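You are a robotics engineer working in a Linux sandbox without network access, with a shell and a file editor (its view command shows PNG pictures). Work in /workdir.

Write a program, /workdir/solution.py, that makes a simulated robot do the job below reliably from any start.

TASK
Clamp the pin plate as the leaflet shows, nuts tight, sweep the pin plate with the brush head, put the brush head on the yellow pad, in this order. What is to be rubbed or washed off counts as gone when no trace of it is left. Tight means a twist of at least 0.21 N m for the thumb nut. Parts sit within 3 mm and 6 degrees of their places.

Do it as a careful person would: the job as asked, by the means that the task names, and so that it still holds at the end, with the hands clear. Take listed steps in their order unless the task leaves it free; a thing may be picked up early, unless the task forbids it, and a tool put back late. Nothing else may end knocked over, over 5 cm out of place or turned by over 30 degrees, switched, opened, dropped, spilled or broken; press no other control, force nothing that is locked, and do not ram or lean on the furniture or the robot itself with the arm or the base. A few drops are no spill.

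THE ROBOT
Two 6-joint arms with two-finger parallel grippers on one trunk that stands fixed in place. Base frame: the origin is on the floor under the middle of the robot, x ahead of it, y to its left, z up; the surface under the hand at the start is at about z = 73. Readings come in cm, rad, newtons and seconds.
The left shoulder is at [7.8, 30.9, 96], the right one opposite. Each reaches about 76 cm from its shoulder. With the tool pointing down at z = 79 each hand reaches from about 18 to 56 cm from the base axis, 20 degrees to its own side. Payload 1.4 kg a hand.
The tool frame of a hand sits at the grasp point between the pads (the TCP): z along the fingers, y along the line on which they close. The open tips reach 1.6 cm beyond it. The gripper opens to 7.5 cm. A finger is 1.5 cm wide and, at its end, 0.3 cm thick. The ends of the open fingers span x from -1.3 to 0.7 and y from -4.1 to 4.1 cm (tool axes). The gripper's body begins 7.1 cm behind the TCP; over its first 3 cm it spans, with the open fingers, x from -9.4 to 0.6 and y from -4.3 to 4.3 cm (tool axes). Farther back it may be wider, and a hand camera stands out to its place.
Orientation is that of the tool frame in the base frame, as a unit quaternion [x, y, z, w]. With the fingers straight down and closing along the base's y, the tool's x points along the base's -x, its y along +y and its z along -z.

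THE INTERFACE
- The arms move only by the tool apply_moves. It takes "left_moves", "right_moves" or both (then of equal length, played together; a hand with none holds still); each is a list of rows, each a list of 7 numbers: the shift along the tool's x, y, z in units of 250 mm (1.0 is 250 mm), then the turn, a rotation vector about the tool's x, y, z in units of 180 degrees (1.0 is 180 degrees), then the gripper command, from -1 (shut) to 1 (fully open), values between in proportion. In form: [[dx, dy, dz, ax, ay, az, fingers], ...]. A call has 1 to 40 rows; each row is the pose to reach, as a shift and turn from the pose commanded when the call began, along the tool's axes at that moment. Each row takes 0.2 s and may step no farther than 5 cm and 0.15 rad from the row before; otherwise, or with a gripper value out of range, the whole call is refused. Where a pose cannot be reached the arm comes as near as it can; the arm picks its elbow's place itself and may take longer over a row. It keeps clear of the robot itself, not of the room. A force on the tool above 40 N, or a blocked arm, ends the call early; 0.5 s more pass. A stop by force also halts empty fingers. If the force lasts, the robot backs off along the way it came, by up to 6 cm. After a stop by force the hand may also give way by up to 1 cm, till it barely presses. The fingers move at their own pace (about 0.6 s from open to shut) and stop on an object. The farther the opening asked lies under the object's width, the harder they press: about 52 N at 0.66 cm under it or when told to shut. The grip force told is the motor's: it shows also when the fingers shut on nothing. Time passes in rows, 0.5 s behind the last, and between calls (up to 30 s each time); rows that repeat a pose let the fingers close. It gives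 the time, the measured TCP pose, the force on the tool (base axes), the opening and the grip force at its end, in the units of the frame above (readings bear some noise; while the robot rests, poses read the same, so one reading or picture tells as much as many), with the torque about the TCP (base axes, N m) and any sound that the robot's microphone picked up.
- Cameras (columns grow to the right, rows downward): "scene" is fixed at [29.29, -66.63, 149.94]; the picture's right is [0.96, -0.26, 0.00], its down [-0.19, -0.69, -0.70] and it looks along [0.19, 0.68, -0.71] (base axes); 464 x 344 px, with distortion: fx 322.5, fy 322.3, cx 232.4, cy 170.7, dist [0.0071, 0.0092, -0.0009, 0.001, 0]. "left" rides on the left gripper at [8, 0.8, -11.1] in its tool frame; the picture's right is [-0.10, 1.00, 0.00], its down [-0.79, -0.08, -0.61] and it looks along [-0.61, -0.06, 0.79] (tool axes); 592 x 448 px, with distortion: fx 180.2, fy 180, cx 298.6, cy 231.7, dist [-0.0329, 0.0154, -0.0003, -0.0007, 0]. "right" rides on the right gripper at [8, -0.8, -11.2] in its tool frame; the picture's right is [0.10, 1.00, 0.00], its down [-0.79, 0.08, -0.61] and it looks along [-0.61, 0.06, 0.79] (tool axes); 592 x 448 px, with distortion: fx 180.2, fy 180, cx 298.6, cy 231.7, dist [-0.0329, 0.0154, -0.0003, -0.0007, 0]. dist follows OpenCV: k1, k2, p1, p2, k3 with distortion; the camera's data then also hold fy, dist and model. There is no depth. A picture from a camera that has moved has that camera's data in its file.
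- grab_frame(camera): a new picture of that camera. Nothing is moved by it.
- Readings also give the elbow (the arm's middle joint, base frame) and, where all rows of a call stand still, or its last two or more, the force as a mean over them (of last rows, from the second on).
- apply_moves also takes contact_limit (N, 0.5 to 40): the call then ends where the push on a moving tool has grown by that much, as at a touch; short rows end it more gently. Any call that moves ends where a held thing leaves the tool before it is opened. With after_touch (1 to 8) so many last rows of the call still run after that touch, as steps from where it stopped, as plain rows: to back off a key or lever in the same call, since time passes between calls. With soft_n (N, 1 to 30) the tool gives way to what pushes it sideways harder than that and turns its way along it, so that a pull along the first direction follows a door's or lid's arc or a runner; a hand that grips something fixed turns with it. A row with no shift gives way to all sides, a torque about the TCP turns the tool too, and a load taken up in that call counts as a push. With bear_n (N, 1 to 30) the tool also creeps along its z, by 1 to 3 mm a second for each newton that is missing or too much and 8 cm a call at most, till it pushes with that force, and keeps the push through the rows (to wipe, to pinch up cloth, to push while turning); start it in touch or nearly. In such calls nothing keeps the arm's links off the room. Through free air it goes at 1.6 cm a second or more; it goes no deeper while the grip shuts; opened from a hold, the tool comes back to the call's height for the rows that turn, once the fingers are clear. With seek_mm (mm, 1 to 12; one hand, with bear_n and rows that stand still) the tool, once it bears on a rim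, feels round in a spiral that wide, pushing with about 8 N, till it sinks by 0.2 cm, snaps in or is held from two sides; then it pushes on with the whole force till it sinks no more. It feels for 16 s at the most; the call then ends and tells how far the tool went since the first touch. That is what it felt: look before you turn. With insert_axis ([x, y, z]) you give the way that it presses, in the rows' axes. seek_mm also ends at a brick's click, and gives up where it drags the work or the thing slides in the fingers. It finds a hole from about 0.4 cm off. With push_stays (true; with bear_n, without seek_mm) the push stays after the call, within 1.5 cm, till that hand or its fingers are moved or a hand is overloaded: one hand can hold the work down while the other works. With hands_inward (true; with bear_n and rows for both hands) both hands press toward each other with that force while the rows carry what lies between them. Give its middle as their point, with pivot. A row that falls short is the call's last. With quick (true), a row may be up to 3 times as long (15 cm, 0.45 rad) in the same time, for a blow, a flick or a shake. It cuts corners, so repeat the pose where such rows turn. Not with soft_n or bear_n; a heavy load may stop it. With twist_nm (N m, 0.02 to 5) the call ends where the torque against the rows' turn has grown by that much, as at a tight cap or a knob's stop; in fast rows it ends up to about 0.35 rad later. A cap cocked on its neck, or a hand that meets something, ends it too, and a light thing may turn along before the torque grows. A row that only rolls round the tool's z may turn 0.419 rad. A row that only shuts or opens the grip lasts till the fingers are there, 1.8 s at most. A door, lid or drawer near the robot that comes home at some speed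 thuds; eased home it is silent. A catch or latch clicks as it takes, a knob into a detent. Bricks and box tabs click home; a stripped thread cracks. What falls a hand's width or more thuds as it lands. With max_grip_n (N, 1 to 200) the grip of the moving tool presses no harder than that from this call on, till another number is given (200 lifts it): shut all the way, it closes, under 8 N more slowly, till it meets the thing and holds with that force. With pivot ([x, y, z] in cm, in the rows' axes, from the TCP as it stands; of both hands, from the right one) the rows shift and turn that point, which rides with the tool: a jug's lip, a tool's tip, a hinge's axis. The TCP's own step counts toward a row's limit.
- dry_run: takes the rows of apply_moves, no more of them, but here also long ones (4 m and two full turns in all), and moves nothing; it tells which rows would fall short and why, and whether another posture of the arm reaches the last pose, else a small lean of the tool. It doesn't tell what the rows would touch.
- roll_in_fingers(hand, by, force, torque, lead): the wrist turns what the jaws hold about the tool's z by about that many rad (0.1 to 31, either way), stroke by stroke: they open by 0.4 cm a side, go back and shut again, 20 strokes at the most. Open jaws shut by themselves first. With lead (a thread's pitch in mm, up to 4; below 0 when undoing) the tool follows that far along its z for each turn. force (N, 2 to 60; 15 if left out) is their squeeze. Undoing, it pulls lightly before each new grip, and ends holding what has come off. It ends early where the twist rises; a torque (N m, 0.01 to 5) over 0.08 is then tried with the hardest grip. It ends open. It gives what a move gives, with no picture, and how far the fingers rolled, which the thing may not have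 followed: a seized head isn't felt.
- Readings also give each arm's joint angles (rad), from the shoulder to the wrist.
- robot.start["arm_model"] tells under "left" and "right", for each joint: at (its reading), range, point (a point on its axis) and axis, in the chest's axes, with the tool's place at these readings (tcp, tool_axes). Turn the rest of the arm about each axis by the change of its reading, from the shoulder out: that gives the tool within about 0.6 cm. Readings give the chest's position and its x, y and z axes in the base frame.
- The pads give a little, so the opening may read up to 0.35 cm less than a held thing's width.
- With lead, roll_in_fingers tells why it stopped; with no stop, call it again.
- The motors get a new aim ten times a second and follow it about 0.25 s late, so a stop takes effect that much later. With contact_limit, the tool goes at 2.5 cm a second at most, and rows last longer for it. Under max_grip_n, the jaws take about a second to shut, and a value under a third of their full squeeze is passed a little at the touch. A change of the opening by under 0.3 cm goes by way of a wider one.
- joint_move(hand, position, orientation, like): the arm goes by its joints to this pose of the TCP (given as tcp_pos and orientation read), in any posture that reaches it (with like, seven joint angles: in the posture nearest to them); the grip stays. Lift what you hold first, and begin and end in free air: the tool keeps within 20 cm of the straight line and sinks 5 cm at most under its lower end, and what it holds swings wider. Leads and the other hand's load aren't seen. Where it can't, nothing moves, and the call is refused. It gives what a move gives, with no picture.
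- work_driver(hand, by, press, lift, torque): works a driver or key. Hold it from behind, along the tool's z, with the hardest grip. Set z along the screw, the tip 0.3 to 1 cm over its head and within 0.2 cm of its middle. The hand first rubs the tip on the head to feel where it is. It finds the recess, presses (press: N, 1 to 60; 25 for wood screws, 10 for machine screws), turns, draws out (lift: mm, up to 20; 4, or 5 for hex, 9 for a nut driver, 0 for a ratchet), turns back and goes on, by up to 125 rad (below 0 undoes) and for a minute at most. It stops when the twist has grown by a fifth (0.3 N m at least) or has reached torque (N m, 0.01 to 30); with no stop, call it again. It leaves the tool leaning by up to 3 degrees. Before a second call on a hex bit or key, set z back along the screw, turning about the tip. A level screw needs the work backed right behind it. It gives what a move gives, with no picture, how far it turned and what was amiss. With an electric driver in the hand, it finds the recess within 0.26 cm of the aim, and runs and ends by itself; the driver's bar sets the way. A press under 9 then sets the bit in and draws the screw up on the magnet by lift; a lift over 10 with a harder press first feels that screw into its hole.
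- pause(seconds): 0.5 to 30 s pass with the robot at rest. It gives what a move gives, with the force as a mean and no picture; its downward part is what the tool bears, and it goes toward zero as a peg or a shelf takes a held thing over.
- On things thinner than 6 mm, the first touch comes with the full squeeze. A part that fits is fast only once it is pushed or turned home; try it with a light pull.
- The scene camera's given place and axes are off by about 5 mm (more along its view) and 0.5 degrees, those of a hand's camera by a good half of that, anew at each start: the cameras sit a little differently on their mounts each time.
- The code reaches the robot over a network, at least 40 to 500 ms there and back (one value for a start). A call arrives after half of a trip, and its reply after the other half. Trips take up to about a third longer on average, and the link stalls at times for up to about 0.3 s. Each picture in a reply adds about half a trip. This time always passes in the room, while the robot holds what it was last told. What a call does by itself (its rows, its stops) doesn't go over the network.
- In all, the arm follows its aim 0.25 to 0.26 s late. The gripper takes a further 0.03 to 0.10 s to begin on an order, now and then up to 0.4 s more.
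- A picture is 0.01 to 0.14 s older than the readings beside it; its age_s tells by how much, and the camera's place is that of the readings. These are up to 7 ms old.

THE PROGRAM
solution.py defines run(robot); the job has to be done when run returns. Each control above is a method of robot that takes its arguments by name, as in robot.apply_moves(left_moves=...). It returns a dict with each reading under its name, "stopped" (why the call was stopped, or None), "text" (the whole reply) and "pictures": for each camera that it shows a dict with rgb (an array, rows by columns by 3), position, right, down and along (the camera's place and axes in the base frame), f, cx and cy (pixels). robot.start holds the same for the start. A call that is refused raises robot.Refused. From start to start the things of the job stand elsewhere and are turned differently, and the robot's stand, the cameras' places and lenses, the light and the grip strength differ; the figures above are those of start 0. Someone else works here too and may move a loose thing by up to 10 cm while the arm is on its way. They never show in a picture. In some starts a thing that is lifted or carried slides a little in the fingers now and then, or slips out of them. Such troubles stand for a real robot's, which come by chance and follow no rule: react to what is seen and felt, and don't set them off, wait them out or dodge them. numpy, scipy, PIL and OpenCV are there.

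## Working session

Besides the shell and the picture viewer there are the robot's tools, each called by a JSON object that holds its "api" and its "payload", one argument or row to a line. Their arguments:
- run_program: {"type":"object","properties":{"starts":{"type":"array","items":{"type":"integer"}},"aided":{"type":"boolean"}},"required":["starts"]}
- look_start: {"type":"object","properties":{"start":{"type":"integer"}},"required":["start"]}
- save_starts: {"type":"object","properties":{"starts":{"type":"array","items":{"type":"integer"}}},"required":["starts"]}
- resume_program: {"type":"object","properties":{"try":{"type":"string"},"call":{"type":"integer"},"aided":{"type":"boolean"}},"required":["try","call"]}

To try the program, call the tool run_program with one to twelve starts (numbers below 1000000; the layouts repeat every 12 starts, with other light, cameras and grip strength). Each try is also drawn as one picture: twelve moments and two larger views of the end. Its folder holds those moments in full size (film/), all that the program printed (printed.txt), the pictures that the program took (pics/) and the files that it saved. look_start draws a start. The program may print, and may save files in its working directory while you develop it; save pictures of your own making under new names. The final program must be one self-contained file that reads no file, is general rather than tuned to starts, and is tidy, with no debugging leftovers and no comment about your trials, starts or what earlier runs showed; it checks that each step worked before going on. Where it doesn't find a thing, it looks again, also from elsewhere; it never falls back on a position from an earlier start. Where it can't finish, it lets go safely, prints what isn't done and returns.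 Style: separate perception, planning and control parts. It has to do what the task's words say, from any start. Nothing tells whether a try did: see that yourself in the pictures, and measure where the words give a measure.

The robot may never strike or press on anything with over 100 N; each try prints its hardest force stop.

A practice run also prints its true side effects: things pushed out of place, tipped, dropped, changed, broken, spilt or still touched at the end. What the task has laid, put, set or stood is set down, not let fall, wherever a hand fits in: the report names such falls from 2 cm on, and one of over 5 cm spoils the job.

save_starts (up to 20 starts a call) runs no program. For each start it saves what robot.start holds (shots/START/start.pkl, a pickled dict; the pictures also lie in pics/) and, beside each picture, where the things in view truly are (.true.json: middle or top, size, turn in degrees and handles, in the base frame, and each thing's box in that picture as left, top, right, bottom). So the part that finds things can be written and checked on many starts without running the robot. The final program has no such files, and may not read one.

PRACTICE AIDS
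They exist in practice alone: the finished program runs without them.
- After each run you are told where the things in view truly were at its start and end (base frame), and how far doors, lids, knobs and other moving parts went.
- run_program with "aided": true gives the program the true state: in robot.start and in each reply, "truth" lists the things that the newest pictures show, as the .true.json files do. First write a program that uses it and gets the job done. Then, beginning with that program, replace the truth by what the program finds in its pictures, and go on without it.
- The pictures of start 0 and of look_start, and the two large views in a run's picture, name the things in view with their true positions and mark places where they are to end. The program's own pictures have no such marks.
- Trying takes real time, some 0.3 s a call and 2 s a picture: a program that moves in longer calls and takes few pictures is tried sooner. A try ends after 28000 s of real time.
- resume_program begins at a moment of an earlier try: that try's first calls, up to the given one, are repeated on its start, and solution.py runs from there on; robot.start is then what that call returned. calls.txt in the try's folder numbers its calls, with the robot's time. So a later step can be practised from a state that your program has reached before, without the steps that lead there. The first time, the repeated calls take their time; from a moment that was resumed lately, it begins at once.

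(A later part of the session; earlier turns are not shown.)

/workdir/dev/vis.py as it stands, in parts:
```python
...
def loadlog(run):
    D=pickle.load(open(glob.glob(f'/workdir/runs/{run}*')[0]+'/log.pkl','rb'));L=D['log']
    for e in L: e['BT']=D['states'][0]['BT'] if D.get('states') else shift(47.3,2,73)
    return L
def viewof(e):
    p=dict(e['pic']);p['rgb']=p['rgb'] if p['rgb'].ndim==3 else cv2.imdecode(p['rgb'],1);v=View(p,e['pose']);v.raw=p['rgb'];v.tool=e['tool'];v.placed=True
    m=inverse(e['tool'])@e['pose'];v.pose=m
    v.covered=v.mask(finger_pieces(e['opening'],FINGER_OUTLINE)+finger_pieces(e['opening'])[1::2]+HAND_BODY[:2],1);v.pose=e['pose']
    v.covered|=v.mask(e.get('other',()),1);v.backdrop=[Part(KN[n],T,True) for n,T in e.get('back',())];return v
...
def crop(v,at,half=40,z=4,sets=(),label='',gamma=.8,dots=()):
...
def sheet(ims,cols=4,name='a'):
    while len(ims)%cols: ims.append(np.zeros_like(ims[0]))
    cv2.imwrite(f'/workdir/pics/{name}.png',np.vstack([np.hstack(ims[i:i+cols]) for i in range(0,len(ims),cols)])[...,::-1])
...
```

{"api": "run_program", "payload": {
  "starts": [110,112,116,117,119,109,113,115],
  "aided": false
}}

```text
start 110: the program ran to its end; ended at 1580 s after 857 calls; force stops 0; side effects: none; picture: runs/035_start110/film.png
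truly, at the start (base frame, cm): locating pin middle [49.9, 42.9, 75.6], turned -118.0 degrees; locating pin middle [54.2, 50.3, 74.8], turned 153.0 degrees; rest button middle [46.7, 42.9, 75.0], turned -138.0 degrees; rest button middle [49.8, 28.1, 75.0], turned 3.0 degrees; stop pin middle [66.6, 25.3, 74.9], turned 108.0 degrees; stop pin middle [38.8, 41.5, 75.7], turned 159.0 degrees; pin plate middle [56.5, -24.8, 74.7], turned -90.0 degrees; heel post middle [58.3, 1.2, 76.3], turned -6.0 degrees; buffer sleeve middle [50.4, -34.0, 74.6], turned 136.0 degrees; strap clamp middle [43.1, -20.4, 74.4], turned 90.0 degrees; thick washer middle [37.4, -19.0, 74.8], turned -90.0 degrees; heel post middle [51.4, -30.1, 74.9], turned -171.0 degrees; buffer sleeve middle [65.3, -16.3, 74.3], turned -54.0 degrees; strap clamp middle [43.1, -33.1, 74.4], turned -90.0 degrees; thick washer middle [37.4, -24.5, 74.8], turned -90.0 degrees; thumb nut middle [37.4, -30.0, 74.6], turned -90.0 degrees
truly, at the end (base frame, cm): stop pin middle [51.2, -0.8, 77.5], turned 80.0 degrees; stop pin middle [51.2, 4.8, 77.5], turned 115.0 degrees; pin plate middle [47.4, 2.1, 78.9], turned -90.0 degrees; heel post middle [47.3, -11.4, 78.1], turned 57.0 degrees; buffer sleeve middle [47.4, -8.2, 78.1], turned 172.0 degrees; strap clamp middle [47.3, 12.8, 80.4], turned 91.0 degrees; strap clamp middle [47.3, -8.8, 80.4], turned -90.0 degrees; thick washer middle [47.4, -8.2, 81.2], turned -96.0 degrees; thumb nut middle [47.3, -8.2, 82.3], turned -80.0 degrees; thumb nut middle [47.3, 12.2, 82.3], turned -108.0 degrees; brush head middle [56.4, 36.4, 78.3], turned 105.0 degrees; yellow pad top [56.3, 36.5, 73.8], turned -90.0 degrees; lens case middle [44.1, -54.7, 74.5],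 turned -90.0 degrees
Setback: something has moved.
Setback: something has moved.
Done: the plate is clamped and swept, and the brush head is on the pad.

start 112: the program ran to its end; ended at 1441 s after 726 calls; force stops 0; side effects: none; picture: runs/035_start112/film.png
truly, at the start (base frame, cm): locating pin middle [60.5, 11.3, 75.6], turned 172.0 degrees; locating pin middle [65.7, 18.2, 74.8], turned 68.0 degrees; rest button middle [58.5, 15.9, 75.0], turned -71.0 degrees; rest button middle [51.0, 43.3, 75.0], turned -36.0 degrees; stop pin middle [40.9, 42.7, 75.7], turned -35.0 degrees; stop pin middle [59.1, -0.2, 75.7], turned -124.0 degrees; pin plate middle [56.5, -24.8, 74.7], turned -90.0 degrees; heel post middle [48.1, -27.4, 76.3], turned -95.0 degrees; buffer sleeve middle [66.1, -8.7, 74.3], turned 121.0 degrees; strap clamp middle [43.1, -20.4, 74.4], turned 90.0 degrees; thick washer middle [37.4, -19.0, 74.8], turned -90.0 degrees; heel post middle [65.1, -27.1, 75.5], turned -54.0 degrees; buffer sleeve middle [48.8, -39.1, 75.1], turned 120.0 degrees; strap clamp middle [43.1, -33.1, 74.4], turned -90.0 degrees; thick washer middle [37.4, -24.5, 74.8], turned -90.0 degrees; thumb nut middle [37.4, -30.0, 74.6], turned -90.0 degrees
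truly, at the end (base frame, cm): stop pin middle [51.2, 4.8, 77.5], turned -86.0 degrees; stop pin middle [51.3, -0.8, 77.5], turned -106.0 degrees; pin plate middle [47.4, 2.1, 78.9], turned -90.0 degrees; heel post middle [47.3, -11.3, 78.1], turned -8.0 degrees; buffer sleeve middle [47.4, 12.3, 78.1], turned 127.0 degrees; strap clamp middle [47.4, 12.8, 80.4], turned 90.0 degrees; thick washer middle [47.4, 12.2, 81.2], turned -24.0 degrees; heel post middle [47.4, 15.4, 78.1], turned 33.0 degrees; buffer sleeve middle [47.3, -8.2, 78.1], turned -149.0 degrees; strap clamp middle [47.3, -8.7, 80.4], turned -90.0 degrees; thick washer middle [47.4, -8.1, 81.2], turned -32.0 degrees; thumb nut middle [47.3, -8.2, 82.3], turned -107.0 degrees; thumb nut middle [47.3, 12.2, 82.3], turned 119.0 degrees; brush head middle [56.2, 36.4, 78.3], turned -6.0 degrees; yellow pad top [56.3, 36.5, 73.8], turned -90.0 degrees; lens case middle [44.1, -54.7, 74.5], turned -90.0 degrees
Done: the plate is clamped and swept, and the brush head is on the pad.

start 116: the program ran to its end; ended at 959 s after 339 calls; force stops 0; side effects: none; picture: runs/035_start116/film.png
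truly, at the start (base frame, cm): locating pin middle [50.4, 23.5, 75.6], turned 93.0 degrees; locating pin middle [64.1, 21.7, 74.8], turned 158.0 degrees; rest button middle [56.7, 21.8, 75.0], turned 47.0 degrees; stop pin middle [58.5, 3.3, 75.7], turned 155.0 degrees; stop pin middle [46.7, 32.8, 75.7], turned -11.0 degrees; pin plate middle [56.5, -34.8, 74.7], turned -90.0 degrees; heel post middle [64.7, -9.1, 75.5], turned -46.0 degrees; buffer sleeve middle [49.0, -37.7, 75.1], turned -145.0 degrees; strap clamp middle [43.1, -30.4, 74.4], turned 90.0 degrees; thick washer middle [37.4, -29.0, 74.8], turned -90.0 degrees; heel post middle [65.2, -35.9, 75.5], turned 55.0 degrees; buffer sleeve middle [65.6, -24.9, 74.3], turned -111.0 degrees; strap clamp middle [43.1, -43.1, 74.4], turned -90.0 degrees; thick washer middle [37.4, -34.5, 74.8], turned -90.0 degrees; thumb nut middle [37.4, -40.0, 74.6], turned -90.0 degrees; thumb nut middle [55.2, -48.5, 74.6], turned 149.0 degrees
truly, at the end (base frame, cm): locating pin middle [50.4, 23.5, 75.6], turned 93.0 degrees; locating pin middle [64.1, 21.7, 74.8], turned 158.0 degrees; rest button middle [66.9, 1.0, 73.7], turned -82.0 degrees; rest button middle [48.8, -2.2, 76.8], turned 13.0 degrees; stop pin middle [58.5, 3.3, 75.7], turned 155.0 degrees; stop pin middle [46.7, 32.8, 75.7], turned -11.0 degrees; pin plate middle [56.5, -34.8, 74.7], turned -90.0 degrees; heel post middle [64.7, -9.1, 75.5], turned -46.0 degrees; buffer sleeve middle [49.0, -37.7, 75.1], turned -145.0 degrees; strap clamp middle [43.1, -30.4, 74.4], turned 90.0 degrees; thick washer middle [37.4, -29.0, 74.8], turned -90.0 degrees; heel post middle [65.2, -35.9, 75.5], turned 55.0 degrees; buffer sleeve middle [65.6,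 -24.9, 74.3], turned -111.0 degrees; strap clamp middle [43.1, -43.1, 74.4], turned -90.0 degrees; thick washer middle [37.4, -34.5, 74.8], turned -90.0 degrees; thumb nut middle [37.4, -40.0, 74.6], turned -90.0 degrees
Setback: something has moved.
Setback: something has moved.
Not done: fit the rest buttons; fit the locating pins; fit the stop pins; fit the heel posts; fit the buffer sleeves; fit the pin plate; fit the strap clamps; fit the thick washers; fit the thumb nuts; tighten the thumb nuts; sweep the pin plate; put the brush head on the pad.

start 117: the program ran to its end; ended at 1574 s after 809 calls; force stops 0; side effects: none; picture: runs/035_start117/film.png
truly, at the start (base frame, cm): locating pin middle [50.6, 38.7, 75.6], turned 128.0 degrees; locating pin middle [59.1, 18.3, 75.6], turned -39.0 degrees; rest button middle [64.9, 10.7, 74.2], turned -11.0 degrees; rest button middle [54.3, 40.0, 75.0], turned 86.0 degrees; stop pin middle [44.4, 43.3, 75.7], turned 134.0 degrees; stop pin middle [61.6, 34.2, 74.9], turned -2.0 degrees; pin plate middle [56.5, -24.8, 74.7], turned -90.0 degrees; heel post middle [66.7, 7.1, 75.5], turned -89.0 degrees; buffer sleeve middle [58.0, -9.7, 75.1], turned -164.0 degrees; strap clamp middle [43.1, -20.4, 74.4], turned 90.0 degrees; thick washer middle [37.4, -19.0, 74.8], turned -90.0 degrees; heel post middle [60.4, -4.9, 76.3], turned -48.0 degrees; buffer sleeve middle [65.0, -19.2, 74.3], turned 178.0 degrees; strap clamp middle [43.1, -33.1, 74.4], turned -90.0 degrees; thick washer middle [37.4, -24.5, 74.8], turned -90.0 degrees; thumb nut middle [37.4, -30.0, 74.6], turned -90.0 degrees
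truly, at the end (base frame, cm): stop pin middle [51.2, 4.8, 77.5], turned 89.0 degrees; stop pin middle [51.2, -0.8, 77.5], turned -33.0 degrees; pin plate middle [47.4, 2.1, 78.9], turned -90.0 degrees; heel post middle [47.4, 15.4, 78.1], turned -118.0 degrees; buffer sleeve middle [47.4, -8.1, 78.1], turned -111.0 degrees; strap clamp middle [47.4, 12.9, 80.4], turned 91.0 degrees; thick washer middle [47.3, -8.1, 81.2], turned -82.0 degrees; heel post middle [47.3, -11.4, 78.1], turned -10.0 degrees; buffer sleeve middle [47.4, 12.3, 78.1], turned -139.0 degrees; strap clamp middle [47.3, -8.8, 80.4], turned -90.0 degrees; thumb nut middle [47.3, -8.2, 82.3], turned -89.0 degrees; thumb nut middle [47.3, 12.2, 82.3], turned 77.0 degrees; brush head middle [56.1, 36.3, 78.3], turned -2.0 degrees; yellow pad top [56.3, 36.5, 73.8], turned -90.0 degrees; lens case middle [44.1, -54.7, 74.5], turned -90.0 degrees
Done: the plate is clamped and swept, and the brush head is on the pad.

start 119: the program ran to its end; ended at 1568 s after 824 calls; force stops 0; side effects: none; picture: runs/035_start119/film.png
truly, at the start (base frame, cm): locating pin middle [52.5, 35.6, 74.5], turned -93.0 degrees; locating pin middle [59.6, 10.8, 75.6], turned -42.0 degrees; rest button middle [64.4, 31.6, 74.2], turned -87.0 degrees; rest button middle [54.0, 47.3, 74.2], turned -105.0 degrees; stop pin middle [41.1, 43.7, 75.7], turned -16.0 degrees; stop pin middle [51.3, 31.3, 75.7], turned -18.0 degrees; pin plate middle [56.5, -24.8, 74.7], turned -90.0 degrees; buffer sleeve middle [65.9, -14.0, 74.3], turned -103.0 degrees; strap clamp middle [43.1, -20.4, 74.4], turned 90.0 degrees; thick washer middle [37.4, -19.0, 74.8], turned -90.0 degrees; heel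 post middle [66.1, -26.8, 75.5], turned 124.0 degrees; buffer sleeve middle [54.3, -37.7, 75.1], turned 66.0 degrees; strap clamp middle [43.1, -33.1, 74.4], turned -90.0 degrees; thick washer middle [37.4, -24.5, 74.8], turned -90.0 degrees; thumb nut middle [37.4, -30.0, 74.6], turned -90.0 degrees; thumb nut middle [37.4, -36.2, 74.6], turned -90.0 degrees
truly, at the end (base frame, cm): stop pin middle [51.3, -0.8, 77.5], turned -74.0 degrees; stop pin middle [51.3, 4.8, 77.5], turned -57.0 degrees; pin plate middle [47.4, 2.1, 78.9], turned -90.0 degrees; strap clamp middle [47.4, 12.9, 80.4], turned 90.0 degrees; heel post middle [47.3, -11.4, 78.1], turned -163.0 degrees; buffer sleeve middle [47.4, -8.1, 78.1], turned 158.0 degrees; strap clamp middle [47.4, -8.7, 80.4], turned -90.0 degrees; thick washer middle [47.3, -8.2, 81.2], turned -126.0 degrees; thumb nut middle [47.3, 12.2, 82.3], turned -83.0 degrees; thumb nut middle [47.3, -8.2, 82.3], turned -79.0 degrees; brush head middle [56.3, 36.3, 78.3], turned 179.0 degrees; yellow pad top [56.3, 36.5, 73.8], turned -90.0 degrees; lens case middle [44.1, -54.7, 74.5], turned -90.0 degrees
Setback: the right hand was stopped on its way.
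Setback: the pin plate slipped out of the fingers.
Done: the plate is clamped and swept, and the brush head is on the pad.

start 109: the program ran to its end; ended at 1671 s after 825 calls; force stops 0; side effects: none; picture: runs/035_start109/film.png
truly, at the start (base frame, cm): locating pin middle [55.9, 36.9, 75.6], turned -157.0 degrees; locating pin middle [59.8, 28.4, 75.6], turned -164.0 degrees; rest button middle [51.2, 38.4, 75.0], turned -34.0 degrees; rest button middle [50.0, 34.6, 75.0], turned 38.0 degrees; stop pin middle [41.2, 47.5, 73.9], turned 2.0 degrees; stop pin middle [59.6, 24.1, 75.7], turned 114.0 degrees; pin plate middle [56.5, -24.8, 74.7], turned -90.0 degrees; heel post middle [64.8, -13.2, 75.5], turned 7.0 degrees; buffer sleeve middle [64.7, -5.2, 74.3], turned -165.0 degrees; strap clamp middle [43.1, -20.4, 74.4], turned 90.0 degrees; thick washer middle [37.4, -19.0, 74.8], turned -90.0 degrees; heel post middle [49.0, -24.0, 76.4], turned -90.0 degrees; buffer sleeve middle [56.3, -41.5, 73.8], turned -177.0 degrees; strap clamp middle [66.7, -25.4, 73.6], turned 75.0 degrees; thick washer middle [37.4, -24.5, 74.8], turned -90.0 degrees; thumb nut middle [37.4, -30.0, 74.6], turned -90.0 degrees
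truly, at the end (base frame, cm): stop pin middle [51.2, -0.8, 77.5], turned -140.0 degrees; stop pin middle [51.2, 4.8, 77.5], turned 91.0 degrees; pin plate middle [47.4, 2.0, 78.9], turned -90.0 degrees; strap clamp middle [47.3, -8.8, 80.4], turned -90.0 degrees; heel post middle [47.3, -11.4, 78.1], turned 0.0 degrees; buffer sleeve middle [47.4, -8.2, 78.1], turned 37.0 degrees; strap clamp middle [47.4, 12.8, 80.4], turned 90.0 degrees; thick washer middle [47.3, -8.2, 81.2], turned -72.0 degrees; thumb nut middle [47.3, 12.2, 82.3], turned -103.0 degrees; thumb nut middle [47.3, -8.2, 82.3], turned -74.0 degrees; brush head middle [56.5, 36.4, 78.3], turned -74.0 degrees; yellow pad top [56.3, 36.5, 73.8], turned -90.0 degrees; lens case middle [44.1, -54.7, 74.5], turned -90.0 degrees
Setback: something has moved.
Done: the plate is clamped and swept, and the brush head is on the pad.

start 113: the program ran to its end; ended at 1792 s after 850 calls; force stops 0; side effects: none; picture: runs/035_start113/film.png
truly, at the start (base frame, cm): locating pin middle [52.2, 29.3, 74.5], turned 93.0 degrees; locating pin middle [48.5, 20.4, 75.6], turned -111.0 degrees; rest button middle [65.0, 19.9, 74.2], turned -45.0 degrees; rest button middle [59.1, 15.7, 75.0], turned 88.0 degrees; stop pin middle [59.3, 7.0, 75.7], turned -1.0 degrees; stop pin middle [64.8, 5.4, 74.9], turned -14.0 degrees; pin plate middle [56.5, -24.8, 74.7], turned -90.0 degrees; heel post middle [49.0, -19.0, 76.4], turned -90.0 degrees; buffer sleeve middle [47.7, -32.6, 75.1], turned -132.0 degrees; strap clamp middle [43.1, -20.4, 74.4], turned 90.0 degrees; thick washer middle [37.4, -19.0, 74.8], turned -90.0 degrees; heel post middle [50.0, -29.2, 74.9], turned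 177.0 degrees; buffer sleeve middle [58.3, -35.3, 75.1], turned 13.0 degrees; strap clamp middle [64.0, -34.2, 73.6], turned -93.0 degrees; thick washer middle [37.4, -24.5, 74.8], turned -90.0 degrees; thumb nut middle [37.4, -30.0, 74.6], turned -90.0 degrees
truly, at the end (base frame, cm): stop pin middle [51.2, -0.8, 77.5], turned 15.0 degrees; stop pin middle [51.2, 4.8, 77.5], turned -30.0 degrees; pin plate middle [47.4, 2.1, 78.9], turned -90.0 degrees; heel post middle [47.3, -11.4, 78.1], turned -16.0 degrees; buffer sleeve middle [47.4, -8.1, 78.1], turned -47.0 degrees; strap clamp middle [47.3, -8.7, 80.4], turned -90.0 degrees; heel post middle [47.3, 15.4, 78.1], turned -64.0 degrees; strap clamp middle [47.3, 12.9, 80.4], turned 89.0 degrees; thick washer middle [47.3, -8.2, 81.2], turned -32.0 degrees; thumb nut middle [47.3, -8.2, 82.3], turned -103.0 degrees; thumb nut middle [47.3, 12.2, 82.3], turned -72.0 degrees; brush head middle [56.1, 36.2, 78.3], turned 106.0 degrees; yellow pad top [56.3, 36.5, 73.8], turned -90.0 degrees; lens case middle [44.1, -54.7, 74.5], turned -90.0 degrees
Done: the plate is clamped and swept, and the brush head is on the pad.

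start 115: the program ran to its end; ended at 1495 s after 823 calls; force stops 0; side effects: none; picture: runs/035_start115/film.png
truly, at the start (base frame, cm): locating pin middle [27.6, -3.4, 74.8], turned -57.0 degrees; locating pin middle [49.7, 37.7, 75.6], turned -53.0 degrees; rest button middle [49.6, 32.0, 75.0], turned 121.0 degrees; rest button middle [59.2, 21.8, 75.0], turned 62.0 degrees; stop pin middle [41.8, 38.6, 75.7], turned -14.0 degrees; stop pin middle [55.2, 32.6, 75.7], turned 143.0 degrees; pin plate middle [56.5, -29.8, 74.7], turned -90.0 degrees; heel post middle [66.1, -16.3, 75.5], turned -165.0 degrees; buffer sleeve middle [50.4, -31.7, 75.1], turned -113.0 degrees; strap clamp middle [43.1, -25.4, 74.4], turned 90.0 degrees; thick washer middle [37.4, -24.0, 74.8], turned -90.0 degrees; heel post middle [60.1, -6.1, 76.3], turned -129.0 degrees; buffer sleeve middle [63.0, -27.7, 74.3], turned -151.0 degrees; strap clamp middle [61.3, -16.2, 74.2], turned 90.0 degrees; thick washer middle [37.4, -29.5, 74.8], turned -90.0 degrees; thumb nut middle [37.4, -35.0, 74.6], turned -90.0 degrees
truly, at the end (base frame, cm): locating pin middle [45.8, 2.9, 77.4], turned -74.0 degrees; stop pin middle [51.3, -0.2, 77.5], turned -59.0 degrees; stop pin middle [51.3, -5.8, 77.5], turned 103.0 degrees; pin plate middle [47.3, -2.9, 78.9], turned 90.0 degrees; heel post middle [47.3, 10.4, 78.1], turned -93.0 degrees; buffer sleeve middle [47.3, -13.2, 78.1], turned 18.0 degrees; strap clamp middle [47.3, -13.7, 80.4], turned -90.0 degrees; thick washer middle [47.4, 7.2, 81.2], turned -58.0 degrees; heel post middle [47.3, -16.4, 78.1], turned -50.0 degrees; strap clamp middle [47.4, 7.8, 80.4], turned 90.0 degrees; thick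 washer middle [47.4, -13.2, 81.2], turned -57.0 degrees; thumb nut middle [47.3, 7.2, 82.3], turned -84.0 degrees; thumb nut middle [47.3, -13.2, 82.3], turned -123.0 degrees; brush head middle [56.5, 31.3, 78.3], turned 1.0 degrees; yellow pad top [56.3, 31.5, 73.8], turned -90.0 degrees; lens case middle [44.1, -59.7, 74.5], turned -90.0 degrees
Setback: the right hand was stopped on its way.
Setback: the pin plate slipped out of the fingers.
Setback: the right hand was stopped on its way.
Setback: the thumb nut slipped out of the fingers.
Done: the plate is clamped and swept, and the brush head is on the pad.
```

```bash
cd /workdir/dev; ls /workdir/runs | tail -20; python sm.py 035_start116 | cut -c1-220 | head -60
```

```text
031_start74
031_start75
031_start85
031_start86
032_start101
032_start102
032_start103
032_start104
032_start106
032_start96
032_start97
032_start99
035_start109
035_start110
035_start112
035_start113
035_start115
035_start116
035_start117
035_start119
# 035_start116
 !!surveyed {}
44 p15 button l (9,30) 20>20 |1v d2/0 |d2/0 L1.04 |1v d0/0 |d1/0 L0.18 ok0.50,0.48
78 p22 button l (19,16) 45>45 !!sought ['rest button'] [18.7 15.7 1.2] {} !something has moved
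92 p26 SHOVE right rest button [17.93 10.4 0.68] [18.47 10.71 0.68] lean 45 hd 120 pit 21 jaw -38 !!shoved None mm [1. 1.6 0.8] deg [ 0.2 -0.6 0.2] !!sought ['rest button'] [18.5 10.7 0.7] {}
105 p28 SHOVE left rest button [19.26 10.19 0.68] [19.08 8.19 0.68] lean 45 hd 47 pit 0 jaw -45 !!shoved None mm [ 0.8 -0.4 0.6] deg [-0. -0.5 -0.3] !!sought ['rest button'] [19.1 8.2 0.7] {}
118 p30 SHOVE left rest button [19.27 8.25 0.68] [19.27 6.25 0.68] lean 45 hd 46 pit 0 jaw -45 !!shoved None mm [0.5 0.7 2.1] deg [-0.2 -0.5 -0.2] !!sought ['rest button'] [19.3 6.2 0.7] {}
129 p32 SHOVE right rest button [19.45 6.53 0.68] [15.95 12.59 0.68] lean 35 hd 98 pit 17 jaw -30 !!shoved None mm [ 1.1 0.2 -1.9] deg [-0.2 -0.8 0.5] !!sought ['rest button'] [15.9 12.6 0.7] {}
144 p34 SHOVE left rest button [18.18 11.96 0.68] [18.46 11.55 0.68] lean 35 hd -97 pit 17 jaw 30 !!shoved None mm [ 1.5 -1.1 -0.5] deg [-0.2 -0.4 -0.3] !!sought ['rest button'] [18.5 11.5 0.7] {}
165 p38 head l (6,20) 10>10 STOP |1v d1/2 L0.20
186 p42 button l (9,23) 15>15 STOP !!sought ['rest button'] [ 8.8 23.3 1.5] {} !something has moved
200 p46 SHOVE right rest button [18.42 10.85 0.68] [18.32 11.05 0.68] lean 45 hd 118 pit 21 jaw -3 !!shoved None mm [2.4 1.5 2.7] deg [ 0.5 -1.2 0.4] !!sought ['rest button'] [18.3 11.1 0.7] {}
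214 p48 SHOVE left rest button [18.6 10.9 0.68] [18.81 10.59 0.68] lean 45 hd -43 pit 45 jaw 0 !!shoved None mm [ 2.1 -1.3 0.4] deg [-0.2 -0.5 -0.3] !!sought ['rest button'] [18.8 10.6 0.7] {}
227 p50 SHOVE left rest button [18.78 10.43 0.68] [18.68 9.94 0.68] lean 45 hd 47 pit 0 jaw -45 !!shoved None mm [ 0.1 -0.3 1.3] deg [ 0. -0.7 -0.3] !!sought ['rest button'] [18.7 9.9 0.7] {}
239 p52 SHOVE right rest button [19.03 9.37 0.68] [18.83 9.68 0.68] lean 45 hd 68 pit 38 jaw -21 !!shoved None mm [3.1 1.2 2. ] deg [ 0.2 -1.4 0.3] !!sought ['rest button'] [18.8 9.7 0.7] {}
252 p54 SHOVE right rest button [19.11 9.46 0.68] [19.21 9.94 0.68] lean 45 hd 117 pit 21 jaw -38 !!shoved None mm [ 2.1 -1.5 -1.9] deg [-0. -0.7 -0. ] !!sought ['rest button'] [19.2 9.9 0.7] {}
265 p56 SHOVE right rest button [18.96 10.05 0.68] [18.76 10.36 0.68] lean 45 hd 69 pit 38 jaw -21 !!shoved None mm [3.1 0.7 2.1] deg [ 0. -1. 0.3] !!sought ['rest button'] [18.8 10.4 0.7] {}
278 p58 SHOVE right rest button [18.95 10.05 0.68] [18.74 10.36 0.68] lean 45 hd 69 pit 38 jaw -21 !!shoved None mm [2.5 0. 1.8] deg [ 0.4 -1.1 0.1] !!sought ['rest button'] [18.7 10.4 0.7] {}
290 p60 SHOVE left rest button [19.01 10.08 0.68] [18.89 9.59 0.68] lean 45 hd 47 pit 0 jaw -45 !!shoved None mm [0.9 0. 1.4] deg [-0.2 -0.4 -0.5] !!sought ['rest button'] [18.9 9.6 0.7] {}
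303 p62 SHOVE right rest button [19.54 8.55 0.68] [19.37 8.88 0.68] lean 45 hd 67 pit 38 jaw -21 !!shoved None mm [2.4 1.3 3.1] deg [ 0.1 -1. 0.4] !!sought ['rest button'] [19.4 8.9 0.7] {}
316 p64 SHOVE right rest button [19.48 8.88 0.68] [19.32 9.21 0.68] lean 45 hd 68 pit 38 jaw -21 !!shoved None mm [1.9 0.3 2. ] deg [ 0.1 -1. 0.3] !!sought ['rest button'] [19.3 9.2 0.7] {}
327 p66 SHOVE right rest button [19.54 8.87 0.68] [19.37 9.2 0.68] lean 45 hd 68 pit 38 jaw -21 !!shoved None mm [2.7 0.5 2.4] deg [ 0.4 -1.1 0.1] !!sought ['rest button'] [19.4 9.2 0.7] {}
339 p68 == END t=959 real=1344
```

```bash
cd /workdir/dev; sed -n 1,200p /workdir/runs/035_start116/notes.txt | cut -c1-230 | grep -v settle | head -75
```

```text
  44 p15     lead -6.10
  44 p15     lead -7.94
  44 p15  !surveyed {}
  44 p15  == t=74 real=141 rest button left 2.8 [ 9.4 29.8  2. ] lean 20 hd  -12 pit  20 jaw  -0 -> [1.5 5.8 3.7] lean 20 hd  -45 pit  20 jaw   0 
  48 p16  refit rest button merit 1.37 mm [-0.5  0.3 -0. ] deg [0. 0. 0.] at [ 9.3 29.8  2. ] tilt 0
  52 p17  refit rest button merit 1.52 mm [ 0.1  0.3 -0. ] deg [ 0.  0. -0.] at [ 9.3 29.8  2. ] tilt 0
  52 p17  at grasp mm [-0.6 -1.2  0.1] deg [ 0.1  0.2 -0.4]
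  53 p17  shut 1.26 1.36
  57 p18    in hand 1 [0.32] mm [-1.5  0.  -0.8] deg [-0. -0.  0.] at [1.6 5.9 6.4] tilt 0
  61 p19    in hand 2 [0.2, 0.72] mm [-0.4  0.  -2.2] deg [-0.  0.  0.] at [1.5 6.  6.4] tilt 0
  64 p19  lowered left 1.04 True [-0.5, 0.7, 0.0] mm [ 0.1  0.2 10.4] deg [0.2 0.1 0.2]
  67 p20    in hand 1 [0.36] mm [-0.4 -0.2 -0.2] deg [ 0. -0. -0.] at [1.6 5.7 6.1] tilt 0
  71 p21    in hand 2 [0.37, 0.71] mm [-0.3 -0.2 -0.5] deg [ 0. -0. -0.] at [1.6 5.7 6.1] tilt 0
  74 p21  lowered left 0.18 True [0.1, 0.6, 0.9] mm [-1.3  0.9  1.8] deg [0.1 0.2 0. ]
  78 p22  sits rest button rating 0.50 agreement 0.48 mm [ 0.4 -0.1  0. ] deg [ 0. -0.  0.] at [1.5 5.8 3.7] tilt 0
  78 p22  == t=173 real=288 rest button left 5.6 [18.7 15.7  1.2] lean 45 hd  -51 pit  45 jaw   0 -> [-1.5 -5.8  3.7] lean 45 hd  -45 pit  45 jaw   0 
  81 p23     low rest button -0.86 at [18.7 15.7  1.2] tilt 0
  81 p23  refit rest button merit -0.86 mm [ 1.5 -1.8  0. ] deg [-0.  0. -0.] at [18.8 15.6  1.2] tilt 0
  92 p26  !sought ['rest button'] [18.7 15.7  1.2] {}
  92 p26  found rest button 1.23 False at [17.9 10.4  0.7] tilt 90
  92 p26  SETBACK something has moved
  92 p26  == t=199 real=345 SHOVE right rest button [17.93 10.4   0.68] [18.47 10.71  0.68] lean 45 hd  120 pit  21 jaw -38
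  97 p27  refit rest button merit 1.51 mm [-0.6 -0.6  0. ] deg [-0.   0.  -3.4] at [17.9 10.3  0.7] tilt 90
 100 p27  !shoved None mm [1.  1.6 0.8] deg [ 0.2 -0.6  0.2]
 105 p28  !sought ['rest button'] [18.5 10.7  0.7] {}
 105 p28  found rest button 1.53 False at [19.3 10.2  0.7] tilt 90
 105 p28  == t=250 real=401 SHOVE left rest button [19.26 10.19  0.68] [19.08  8.19  0.68] lean 45 hd   47 pit   0 jaw -45
 110 p29  refit rest button merit 1.35 mm [ 0.3  0.7 -0. ] deg [-0. -0.  1.] at [19.3 10.3  0.7] tilt 90
 113 p29  !shoved None mm [ 0.8 -0.4  0.6] deg [-0.  -0.5 -0.3]
 118 p30  !sought ['rest button'] [19.1  8.2  0.7] {}
 118 p30  found rest button 1.16 True at [19.3  8.2  0.7] tilt 90
 118 p30  == t=297 real=461 SHOVE left rest button [19.27  8.25  0.68] [19.27  6.25  0.68] lean 45 hd   46 pit   0 jaw -45
 122 p31  refit rest button merit 1.27 mm [ 0.1 -0.7 -0. ] deg [-0.  -0.   1.3] at [19.3  8.2  0.7] tilt 90
 124 p31  !shoved None mm [0.5 0.7 2.1] deg [-0.2 -0.5 -0.2]
 129 p32  !sought ['rest button'] [19.3  6.2  0.7] {}
 129 p32  found rest button 1.09 True at [19.4  6.5  0.7] tilt 90
 129 p32  == t=335 real=514 SHOVE right rest button [19.45  6.53  0.68] [15.95 12.59  0.68] lean 35 hd   98 pit  17 jaw -30
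 134 p33  refit rest button merit 1.24 mm [ 0.4 -1.4 -0. ] deg [-0.  -0.  -4.3] at [19.5  6.4  0.7] tilt 90
 139 p33  !shoved None mm [ 1.1  0.2 -1.9] deg [-0.2 -0.8  0.5]
 144 p34  !sought ['rest button'] [15.9 12.6  0.7] {}
 144 p34  found rest button 1.57 False at [18.2 12.   0.7] tilt 90
 144 p34  == t=384 real=577 SHOVE left rest button [18.18 11.96  0.68] [18.46 11.55  0.68] lean 35 hd  -97 pit  17 jaw  30
 149 p35  refit rest button merit 1.31 mm [-0.2  0.7  0. ] deg [ 0.  -0.   1.9] at [18.2 12.   0.7] tilt 90
 153 p35  !shoved None mm [ 1.5 -1.1 -0.5] deg [-0.2 -0.4 -0.3]
 165 p38  !sought ['rest button'] [18.5 11.5  0.7] {}
 165 p38  found rest button 0.81 False at [ 8.8 23.3  1.5] tilt 90
 165 p38  == t=444 real=659 brush head left 0.1 [ 5.9 20.4  5.3] lean 10 hd  -23 pit  10 jaw  -0 -> [-13.5   1.5   5.3] lean 10 hd  -60 pit  10 jaw   0 STOP
 169 p39  refit brush head merit 1.14 mm [ 0.9 -0.2 -0.3] deg [-0.  -0.5 -1.1] at [ 6.  20.4  5.3] tilt 0
 173 p40  refit brush head merit 1.20 mm [0.  0.1 0. ] deg [-0.7 -1.4  0.8] at [ 6.  20.4  5.3] tilt 2
 173 p40  at grasp mm [ 1.6 -1.3  2.3] deg [ 0.7  1.6 -0.6]
 174 p40  corrected mm [-1.1  0.8 -1.4] deg [ 0.1  0.3 -0.2]
 175 p40  shut 2.63 2.7
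 180 p41    in hand 1 [0.42] mm [ 0.6 -0.2  0.6] deg [ 0.1 -1.7 -0. ] at [-13.4   1.5   6.5] tilt 1
 182 p41  lowered left 0.20 True [-0.4, 1.2, 0.0] mm [ 0.9 -0.   2. ] deg [ 0.1 -0.   0.1]
 186 p42  refit brush head merit 1.21 mm [ 0.6 -0.4  0.1] deg [-0.2  0.1 -1.5] at [-13.4   1.5   5.3] tilt 0
 186 p42  == t=491 real=731 rest button left 24.4 [ 8.8 23.3  1.5] lean 15 hd  -52 pit  15 jaw   0 -> [-7.5 39.   1.5] lean 15 hd   60 pit  15 jaw   0 STOP
 190 p43     low rest button -0.82 at [ 8.8 23.3  1.5] tilt 90
 190 p43  refit rest button merit -0.82 mm [ 0.  0. -0.] deg [-0. -0.  0.] at [ 8.8 23.3  1.5] tilt 90
 200 p46  !sought ['rest button'] [ 8.8 23.3  1.5] {}
 200 p46  found rest button 1.32 True at [18.4 10.8  0.7] tilt 90
 200 p46  SETBACK something has moved
 200 p46  == t=523 real=788 SHOVE right rest button [18.42 10.85  0.68] [18.32 11.05  0.68] lean 45 hd  118 pit  21 jaw -38
 205 p47  refit rest button merit 1.48 mm [ 0.1 -0.6  0. ] deg [ 0.  -0.  -2.9] at [18.4 10.8  0.7] tilt 90
 209 p47  !shoved None mm [2.4 1.5 2.7] deg [ 0.5 -1.2  0.4]
 214 p48  !sought ['rest button'] [18.3 11.1  0.7] {}
 214 p48  found rest button 1.58 True at [18.6 10.9  0.7] tilt 90
 214 p48  == t=573 real=841 SHOVE left rest button [18.6  10.9   0.68] [18.81 10.59  0.68] lean 45 hd  -43 pit  45 jaw   0
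 220 p49  refit rest button merit 1.35 mm [ 0.5 -0.   0. ] deg [-0.   0.  -0.9] at [18.7 10.9  0.7] tilt 90
 222 p49  !shoved None mm [ 2.1 -1.3  0.4] deg [-0.2 -0.5 -0.3]
 227 p50  !sought ['rest button'] [18.8 10.6  0.7] {}
 227 p50  found rest button 1.31 True at [18.8 10.4  0.7] tilt 90
 227 p50  == t=609 real=886 SHOVE left rest button [18.78 10.43  0.68] [18.68  9.94  0.68] lean 45 hd   47 pit   0 jaw -45
 231 p51  refit rest button merit 1.26 mm [-0.  -0.1 -0. ] deg [-0.   0.  -3.5] at [18.8 10.4  0.7] tilt 90
 234 p51  !shoved None mm [ 0.1 -0.3  1.3] deg [ 0.  -0.7 -0.3]
 239 p52  !sought ['rest button'] [18.7  9.9  0.7] {}
```

View /workdir/runs/035_start116/film.png

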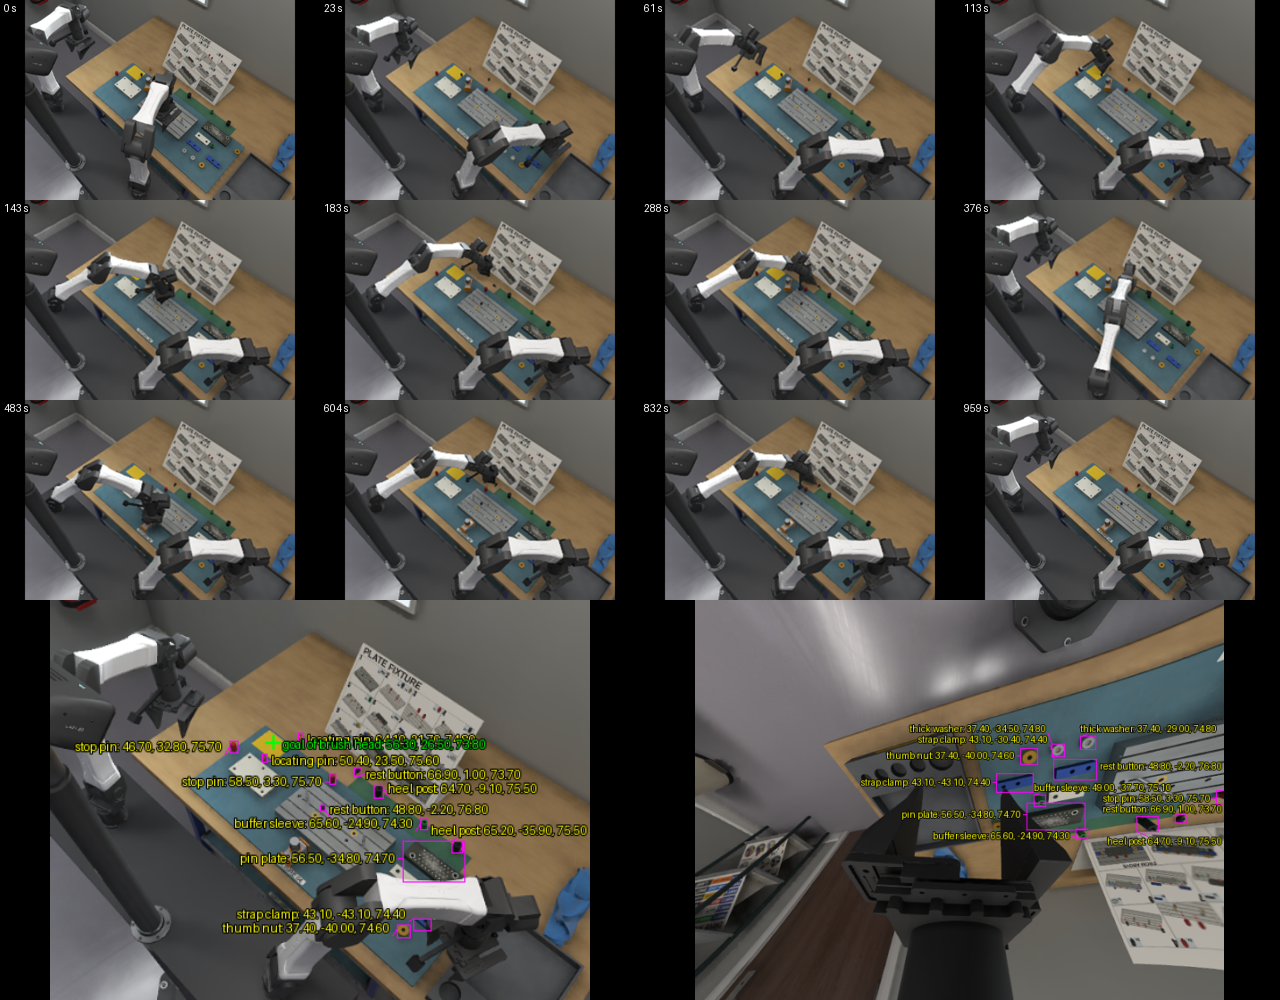

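```bash
cd /workdir/dev; ls /workdir/runs | awk -F_start '$2%12==8'; python sm.py 032_start104 | cut -c1-200 | head -8; for r in $(ls /workdir/runs | awk -F_start '$2%12==8' | tail -5 | head -3); do python sm.py $r | cut -c1-200| head -7; done
```

```text
011_start32
026_start44
029_start68
032_start104
035_start116
# 032_start104
 !!surveyed {}
44 p15 button l (9,30) 20>20 |1v d1/0 L0.07 ok0.42,0.68
66 p19 button l (19,16) 50>50 |1v d0/0 L1.29 |1v d0/0 |d2/0 L-0.04 ok0.58,0.69
96 p25 pin l (3,32) 5>5 |1v d0/0 L-0.23 ok0.19,0.45
117 p29 pin l (17,30) 35>35 !!sought ['locating pin'] [16.8 29.7 1.8] {'locating pin': 1} !something has moved !!surveyed {}
295 p83 SHOVE left locating pin [16.8 29.64 1.8 ] [15.06 28.64 1.8 ] lean 35 hd -27 pit 35 jaw 0 !!sought ['locating pin'] [16.8 29.6 1.8] {'locating pin': 1} !!surveyed {}
356 p101 pin l (17,30) 35>35 !!sought ['locating pin'] [16.8 29.7 1.8] {'locating pin': 1} !something has moved !!surveyed {}
# 011_start32
# 026_start44
 !!surveyed {}
30 p15 button l (9,30) 15>15 |d1/1 L0.01 ok0.53,0.63
49 p21 button l (19,16) 50>50 |d1/1 L1.04 |d0/2 L0.97 |d0/0 L1.33 |d0/1 L0.03 ok0.49,0.79
90 p33 pin l (3,32) 5>5 |d0/2 L1.17 |d1/4 L-0.12 ok0.52,0.49
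113 p41 pin l (17,30) 35>35 |d1/1 L0.04 ok0.47,0.59
135 p47 pin l (-1,41) 25>25 |d1/1 L-0.01 ok0.78,0.69
# 029_start68
 !!surveyed {}
46 p15 button l (9,30) 15>15 |1v d0/0 L0.04 ok0.55,0.56
66 p19 button l (19,16) 45>45 |1v d2/0 |d2/0 L0.08 ok0.58,0.82
89 p24 pin l (3,32) 5>5 |1v d0/0 L-0.03 ok0.43,0.35
108 p28 pin l (17,30) 35>35 |1v d0/0 L0.13 ok0.45,0.56
127 p32 pin l (-1,41) 25>25 |1v d1/0 L1.29 |1v d0/0 |d1/0 L1.66 ls0.22 |1v d0/0 L0.82 R0.76 |1v d0/0 L1.18 |1v d0/0 L0.16 ok0.75,0.71Traceback (most recent call last):
  File "/workdir/dev/sm.py", line 11, in <module>
    for l in open(d+'/notes.txt'):
             ~~~~^^^^^^^^^^^^^^^^
FileNotFoundError: [Errno 2] No such file or directory: '/workdir/runs/011_start32/notes.txt'
```

```bash
cd /workdir/dev; export OMP_NUM_THREADS=1; cat > t1.py <<'EOF'
from vis import *
L=loadlog('035_start116')
ims=[]
for i in (15,16,18,22,23,24,25,27):
    v=viewof(L[i]);ims.append(crop(v,(18.3,13,1),half=40,z=4,label=f'p{i}'))
sheet(ims,4)
EOF
grep -n "def sheet" -A8 vis.py; python t1.py; grep -n "" /workdir/runs/035_start116/calls.txt | sed -n 76,84p | cut -c1-200; ls /workdir/runs/035_start116 /workdir/runs/035_start116/film
```

```text
24:def sheet(ims,cols=4,name='a'):
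25-    while len(ims)%cols: ims.append(np.zeros_like(ims[0]))
26-    cv2.imwrite(f'/workdir/pics/{name}.png',np.vstack([np.hstack(ims[i:i+cols]) for i in range(0,len(ims),cols)])[...,::-1])
27-def loadstate(run,call=None):
28-    S=pickle.load(open(glob.glob(f'/workdir/runs/{run}*')[0]+'/log.pkl','rb'))['states']
29-    st=S[-1] if call is None else [s for s in S if s['calls']==call][0]
30-    sc=Scene();sc.furnishings=st['furn'];sc.parts=[Part(KN[n],T,f) for n,T,f in st['parts']]
31-    ms=[ArmModel(h,st['BT']) for h in SIDES]
32-    for m,a in zip(ms,st['arms']): m.__dict__.update(a['model'])
76:76 173.1 s apply_moves
77:77 173.4 s grab_frame
78:78 174.3 s grab_frame
79:79 180.0 s apply_moves
80:80 180.3 s grab_frame
81:81 181.2 s grab_frame
82:82 183.4 s apply_moves
83:83 187.3 s apply_moves
84:84 187.6 s grab_frame
/workdir/runs/035_start116:
calls.txt
film
film.png
log.pkl
notes.txt
pics
printed.txt
solution.py

/workdir/runs/035_start116/film:
00_0s.png
01_23s.png
02_61s.png
03_113s.png
04_143s.png
05_183s.png
06_288s.png
07_376s.png
08_483s.png
09_604s.png
10_832s.png
11_959s.png
```

```bash
cd /workdir/dev; for s in 119 115; do python sm.py 035_start$s | cut -c1-260 | grep -E '#|!' | grep -v tight | head -12; done; grep -h -B3 -A8 "stopped:" /workdir/runs/035_start119/notes.txt /workdir/runs/035_start115/notes.txt | cut -c1-200 | grep -v settle
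```

```text
# 035_start119
 !!surveyed {}
320 p67 plate r (9,-27) 20>20 !stopped: stopped in row 13 (right hand): the held thing left the tool; !the right hand was stopped on its way !!sought ['pin plate'] [ 5.3 -11.1 13.9] {} !the pin plate slipped out of the fingers
735 p128 head l (19,19) 40>40 !!inspect 1.00 0.44 |1v d1/0 !!inspect 1.00 0.14 !!dust 0.14 change 0.45 |1v d1/5 !!inspect 1.00 0.18 !!dust 0.18 change 0.04 |1v d2/4 |d3/3 !!inspect 0.99 0.21 !!dust 0.21 change 0.03
# 035_start115
 !!surveyed {}
288 p61 plate r (9,-27) 5>5 !stopped: stopped in row 14 (right hand): the held thing left the tool; !the right hand was stopped on its way !!sought ['pin plate'] [ 4. -6.7 15.5] {} !the pin plate slipped out of the fingers
360 p75 SHOVE right strap clamp [ 14.06 -13.15 0.91] [ 15.49 -13.93 1.4 ] lean 35 hd 58 pit 35 jaw !!shoved None mm [ 0.1 1.8 -0.4] deg [ 0.3 0.1 -0.2] !!sought ['strap clamp'] [ 15.5 -13.9 1.4] {}
442 p91 nut r (-10,-32) 5>5 !stopped: stopped in row 13 (right hand): the held thing left the tool; !the right hand was stopped on its way !!sought ['thumb nut'] [ 0.1 -16.8 13.9] {} !the thumb nut slipped out of the fingers
743 p129 head l (16,16) 37>45 !!inspect 1.00 0.52 |1v d1/1 !!inspect 0.99 0.36 !!dust 0.36 change 0.47 |1v d0/0 !!inspect 1.00 0.29 !!dust 0.29 change 0.06 |1v d1/0 !!inspect 1.00 0.29 !!dust 0.29 change 0.02
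 328 p69  refit pin plate merit 1.39 mm [-0.1  0.1 -0.2] deg [0.1 0.  0. ] at [  9.2 -26.7   1.7] tilt 0
 328 p69  at grasp mm [1.1 1.3 0.3] deg [ 0.4 -0.5 -0.2]
 329 p69  shut 5.59 5.6
 331 p69        stopped: stopped in row 13 (right hand): the held thing left the tool; the commanded pose is now the measured one 7.45 0.65
 332 p69  SETBACK the right hand was stopped on its way
 344 p72  !sought ['pin plate'] [  5.3 -11.1  13.9] {}
 344 p72  found pin plate 1.70 False at [  8.5 -25.1   1.7] tilt 0
 344 p72  SETBACK the pin plate slipped out of the fingers
 344 p72  == t=600 real=966 pin plate right 8.0 [  8.5 -25.1   1.7] lean 30 hd   90 pit  30 jaw   0 -> [0.  0.  5.8] lean 30 hd   90 pit  30 jaw   0 
 348 p73  refit pin plate merit 1.38 mm [0.2 0.6 0.1] deg [-0.2 -0.   0.1] at [  8.5 -25.    1.7] tilt 0
--
 296 p63  refit pin plate merit 1.34 mm [ 0.1 -0.6  0.1] deg [-0.2  0.  -0. ] at [  9.2 -26.6   1.7] tilt 0
 296 p63  at grasp mm [0.3 0.6 1.9] deg [ 0.2 -0.3 -0. ]
 297 p63  shut 5.57 5.6
 299 p63        stopped: stopped in row 14 (right hand): the held thing left the tool; the commanded pose is now the measured one 2.94 0.0
 300 p63  SETBACK the right hand was stopped on its way
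 312 p66  !sought ['pin plate'] [ 4.  -6.7 15.5] {}
 312 p66  found pin plate 1.17 False at [  8.2 -21.5   3.3] tilt 12
 312 p66  SETBACK the pin plate slipped out of the fingers
 312 p66  == t=520 real=941 pin plate right 3.7 [  8.2 -21.5   3.3] lean 23 hd  -91 pit  23 jaw  -0 -> [0.  0.  5.8] lean 35 hd   90 pit  35 jaw   0 
 316 p67  refit pin plate merit 1.23 mm [-0.3 -0.6 -0.2] deg [ 0.4 -0.3  0.1] at [  8.2 -21.6   3.3] tilt 12
--
 450 p93  refit thumb nut merit 1.36 mm [-0. -0.  0.] deg [ 0. -0.  0.] at [-10.  -32.    1.6] tilt 0
 450 p93  at grasp mm [-0.5  0.6 -0.4] deg [0.2 0.3 0. ]
 451 p93  shut 2.78 2.86
 453 p93        stopped: stopped in row 13 (right hand): the held thing left the tool; the commanded pose is now the measured one 7.49 0.0
 454 p93  SETBACK the right hand was stopped on its way
 466 p96  !sought ['thumb nut'] [  0.1 -16.8  13.9] {}
 466 p96  found thumb nut 1.59 False at [ -9.9 -38.2   1.6] tilt 0
 466 p96  found thumb nut 1.40 False at [ -4.1 -26.3   1.6] tilt 0
 466 p96  SETBACK the thumb nut slipped out of the fingers
 466 p96  == t=799 real=1438 thumb nut right 0.1 [ -9.9 -38.2   1.6] lean  0 hd  -25 pit   0 jaw  -0 -> [  0.  -10.2  10. ] lean  0 hd  -15 pit   0 jaw   0 
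 470 p97  refit thumb nut merit 1.41 mm [-0.4 -0.2  0. ] deg [ 0. -0.  0.] at [-10.  -38.2   1.6] tilt 0
```

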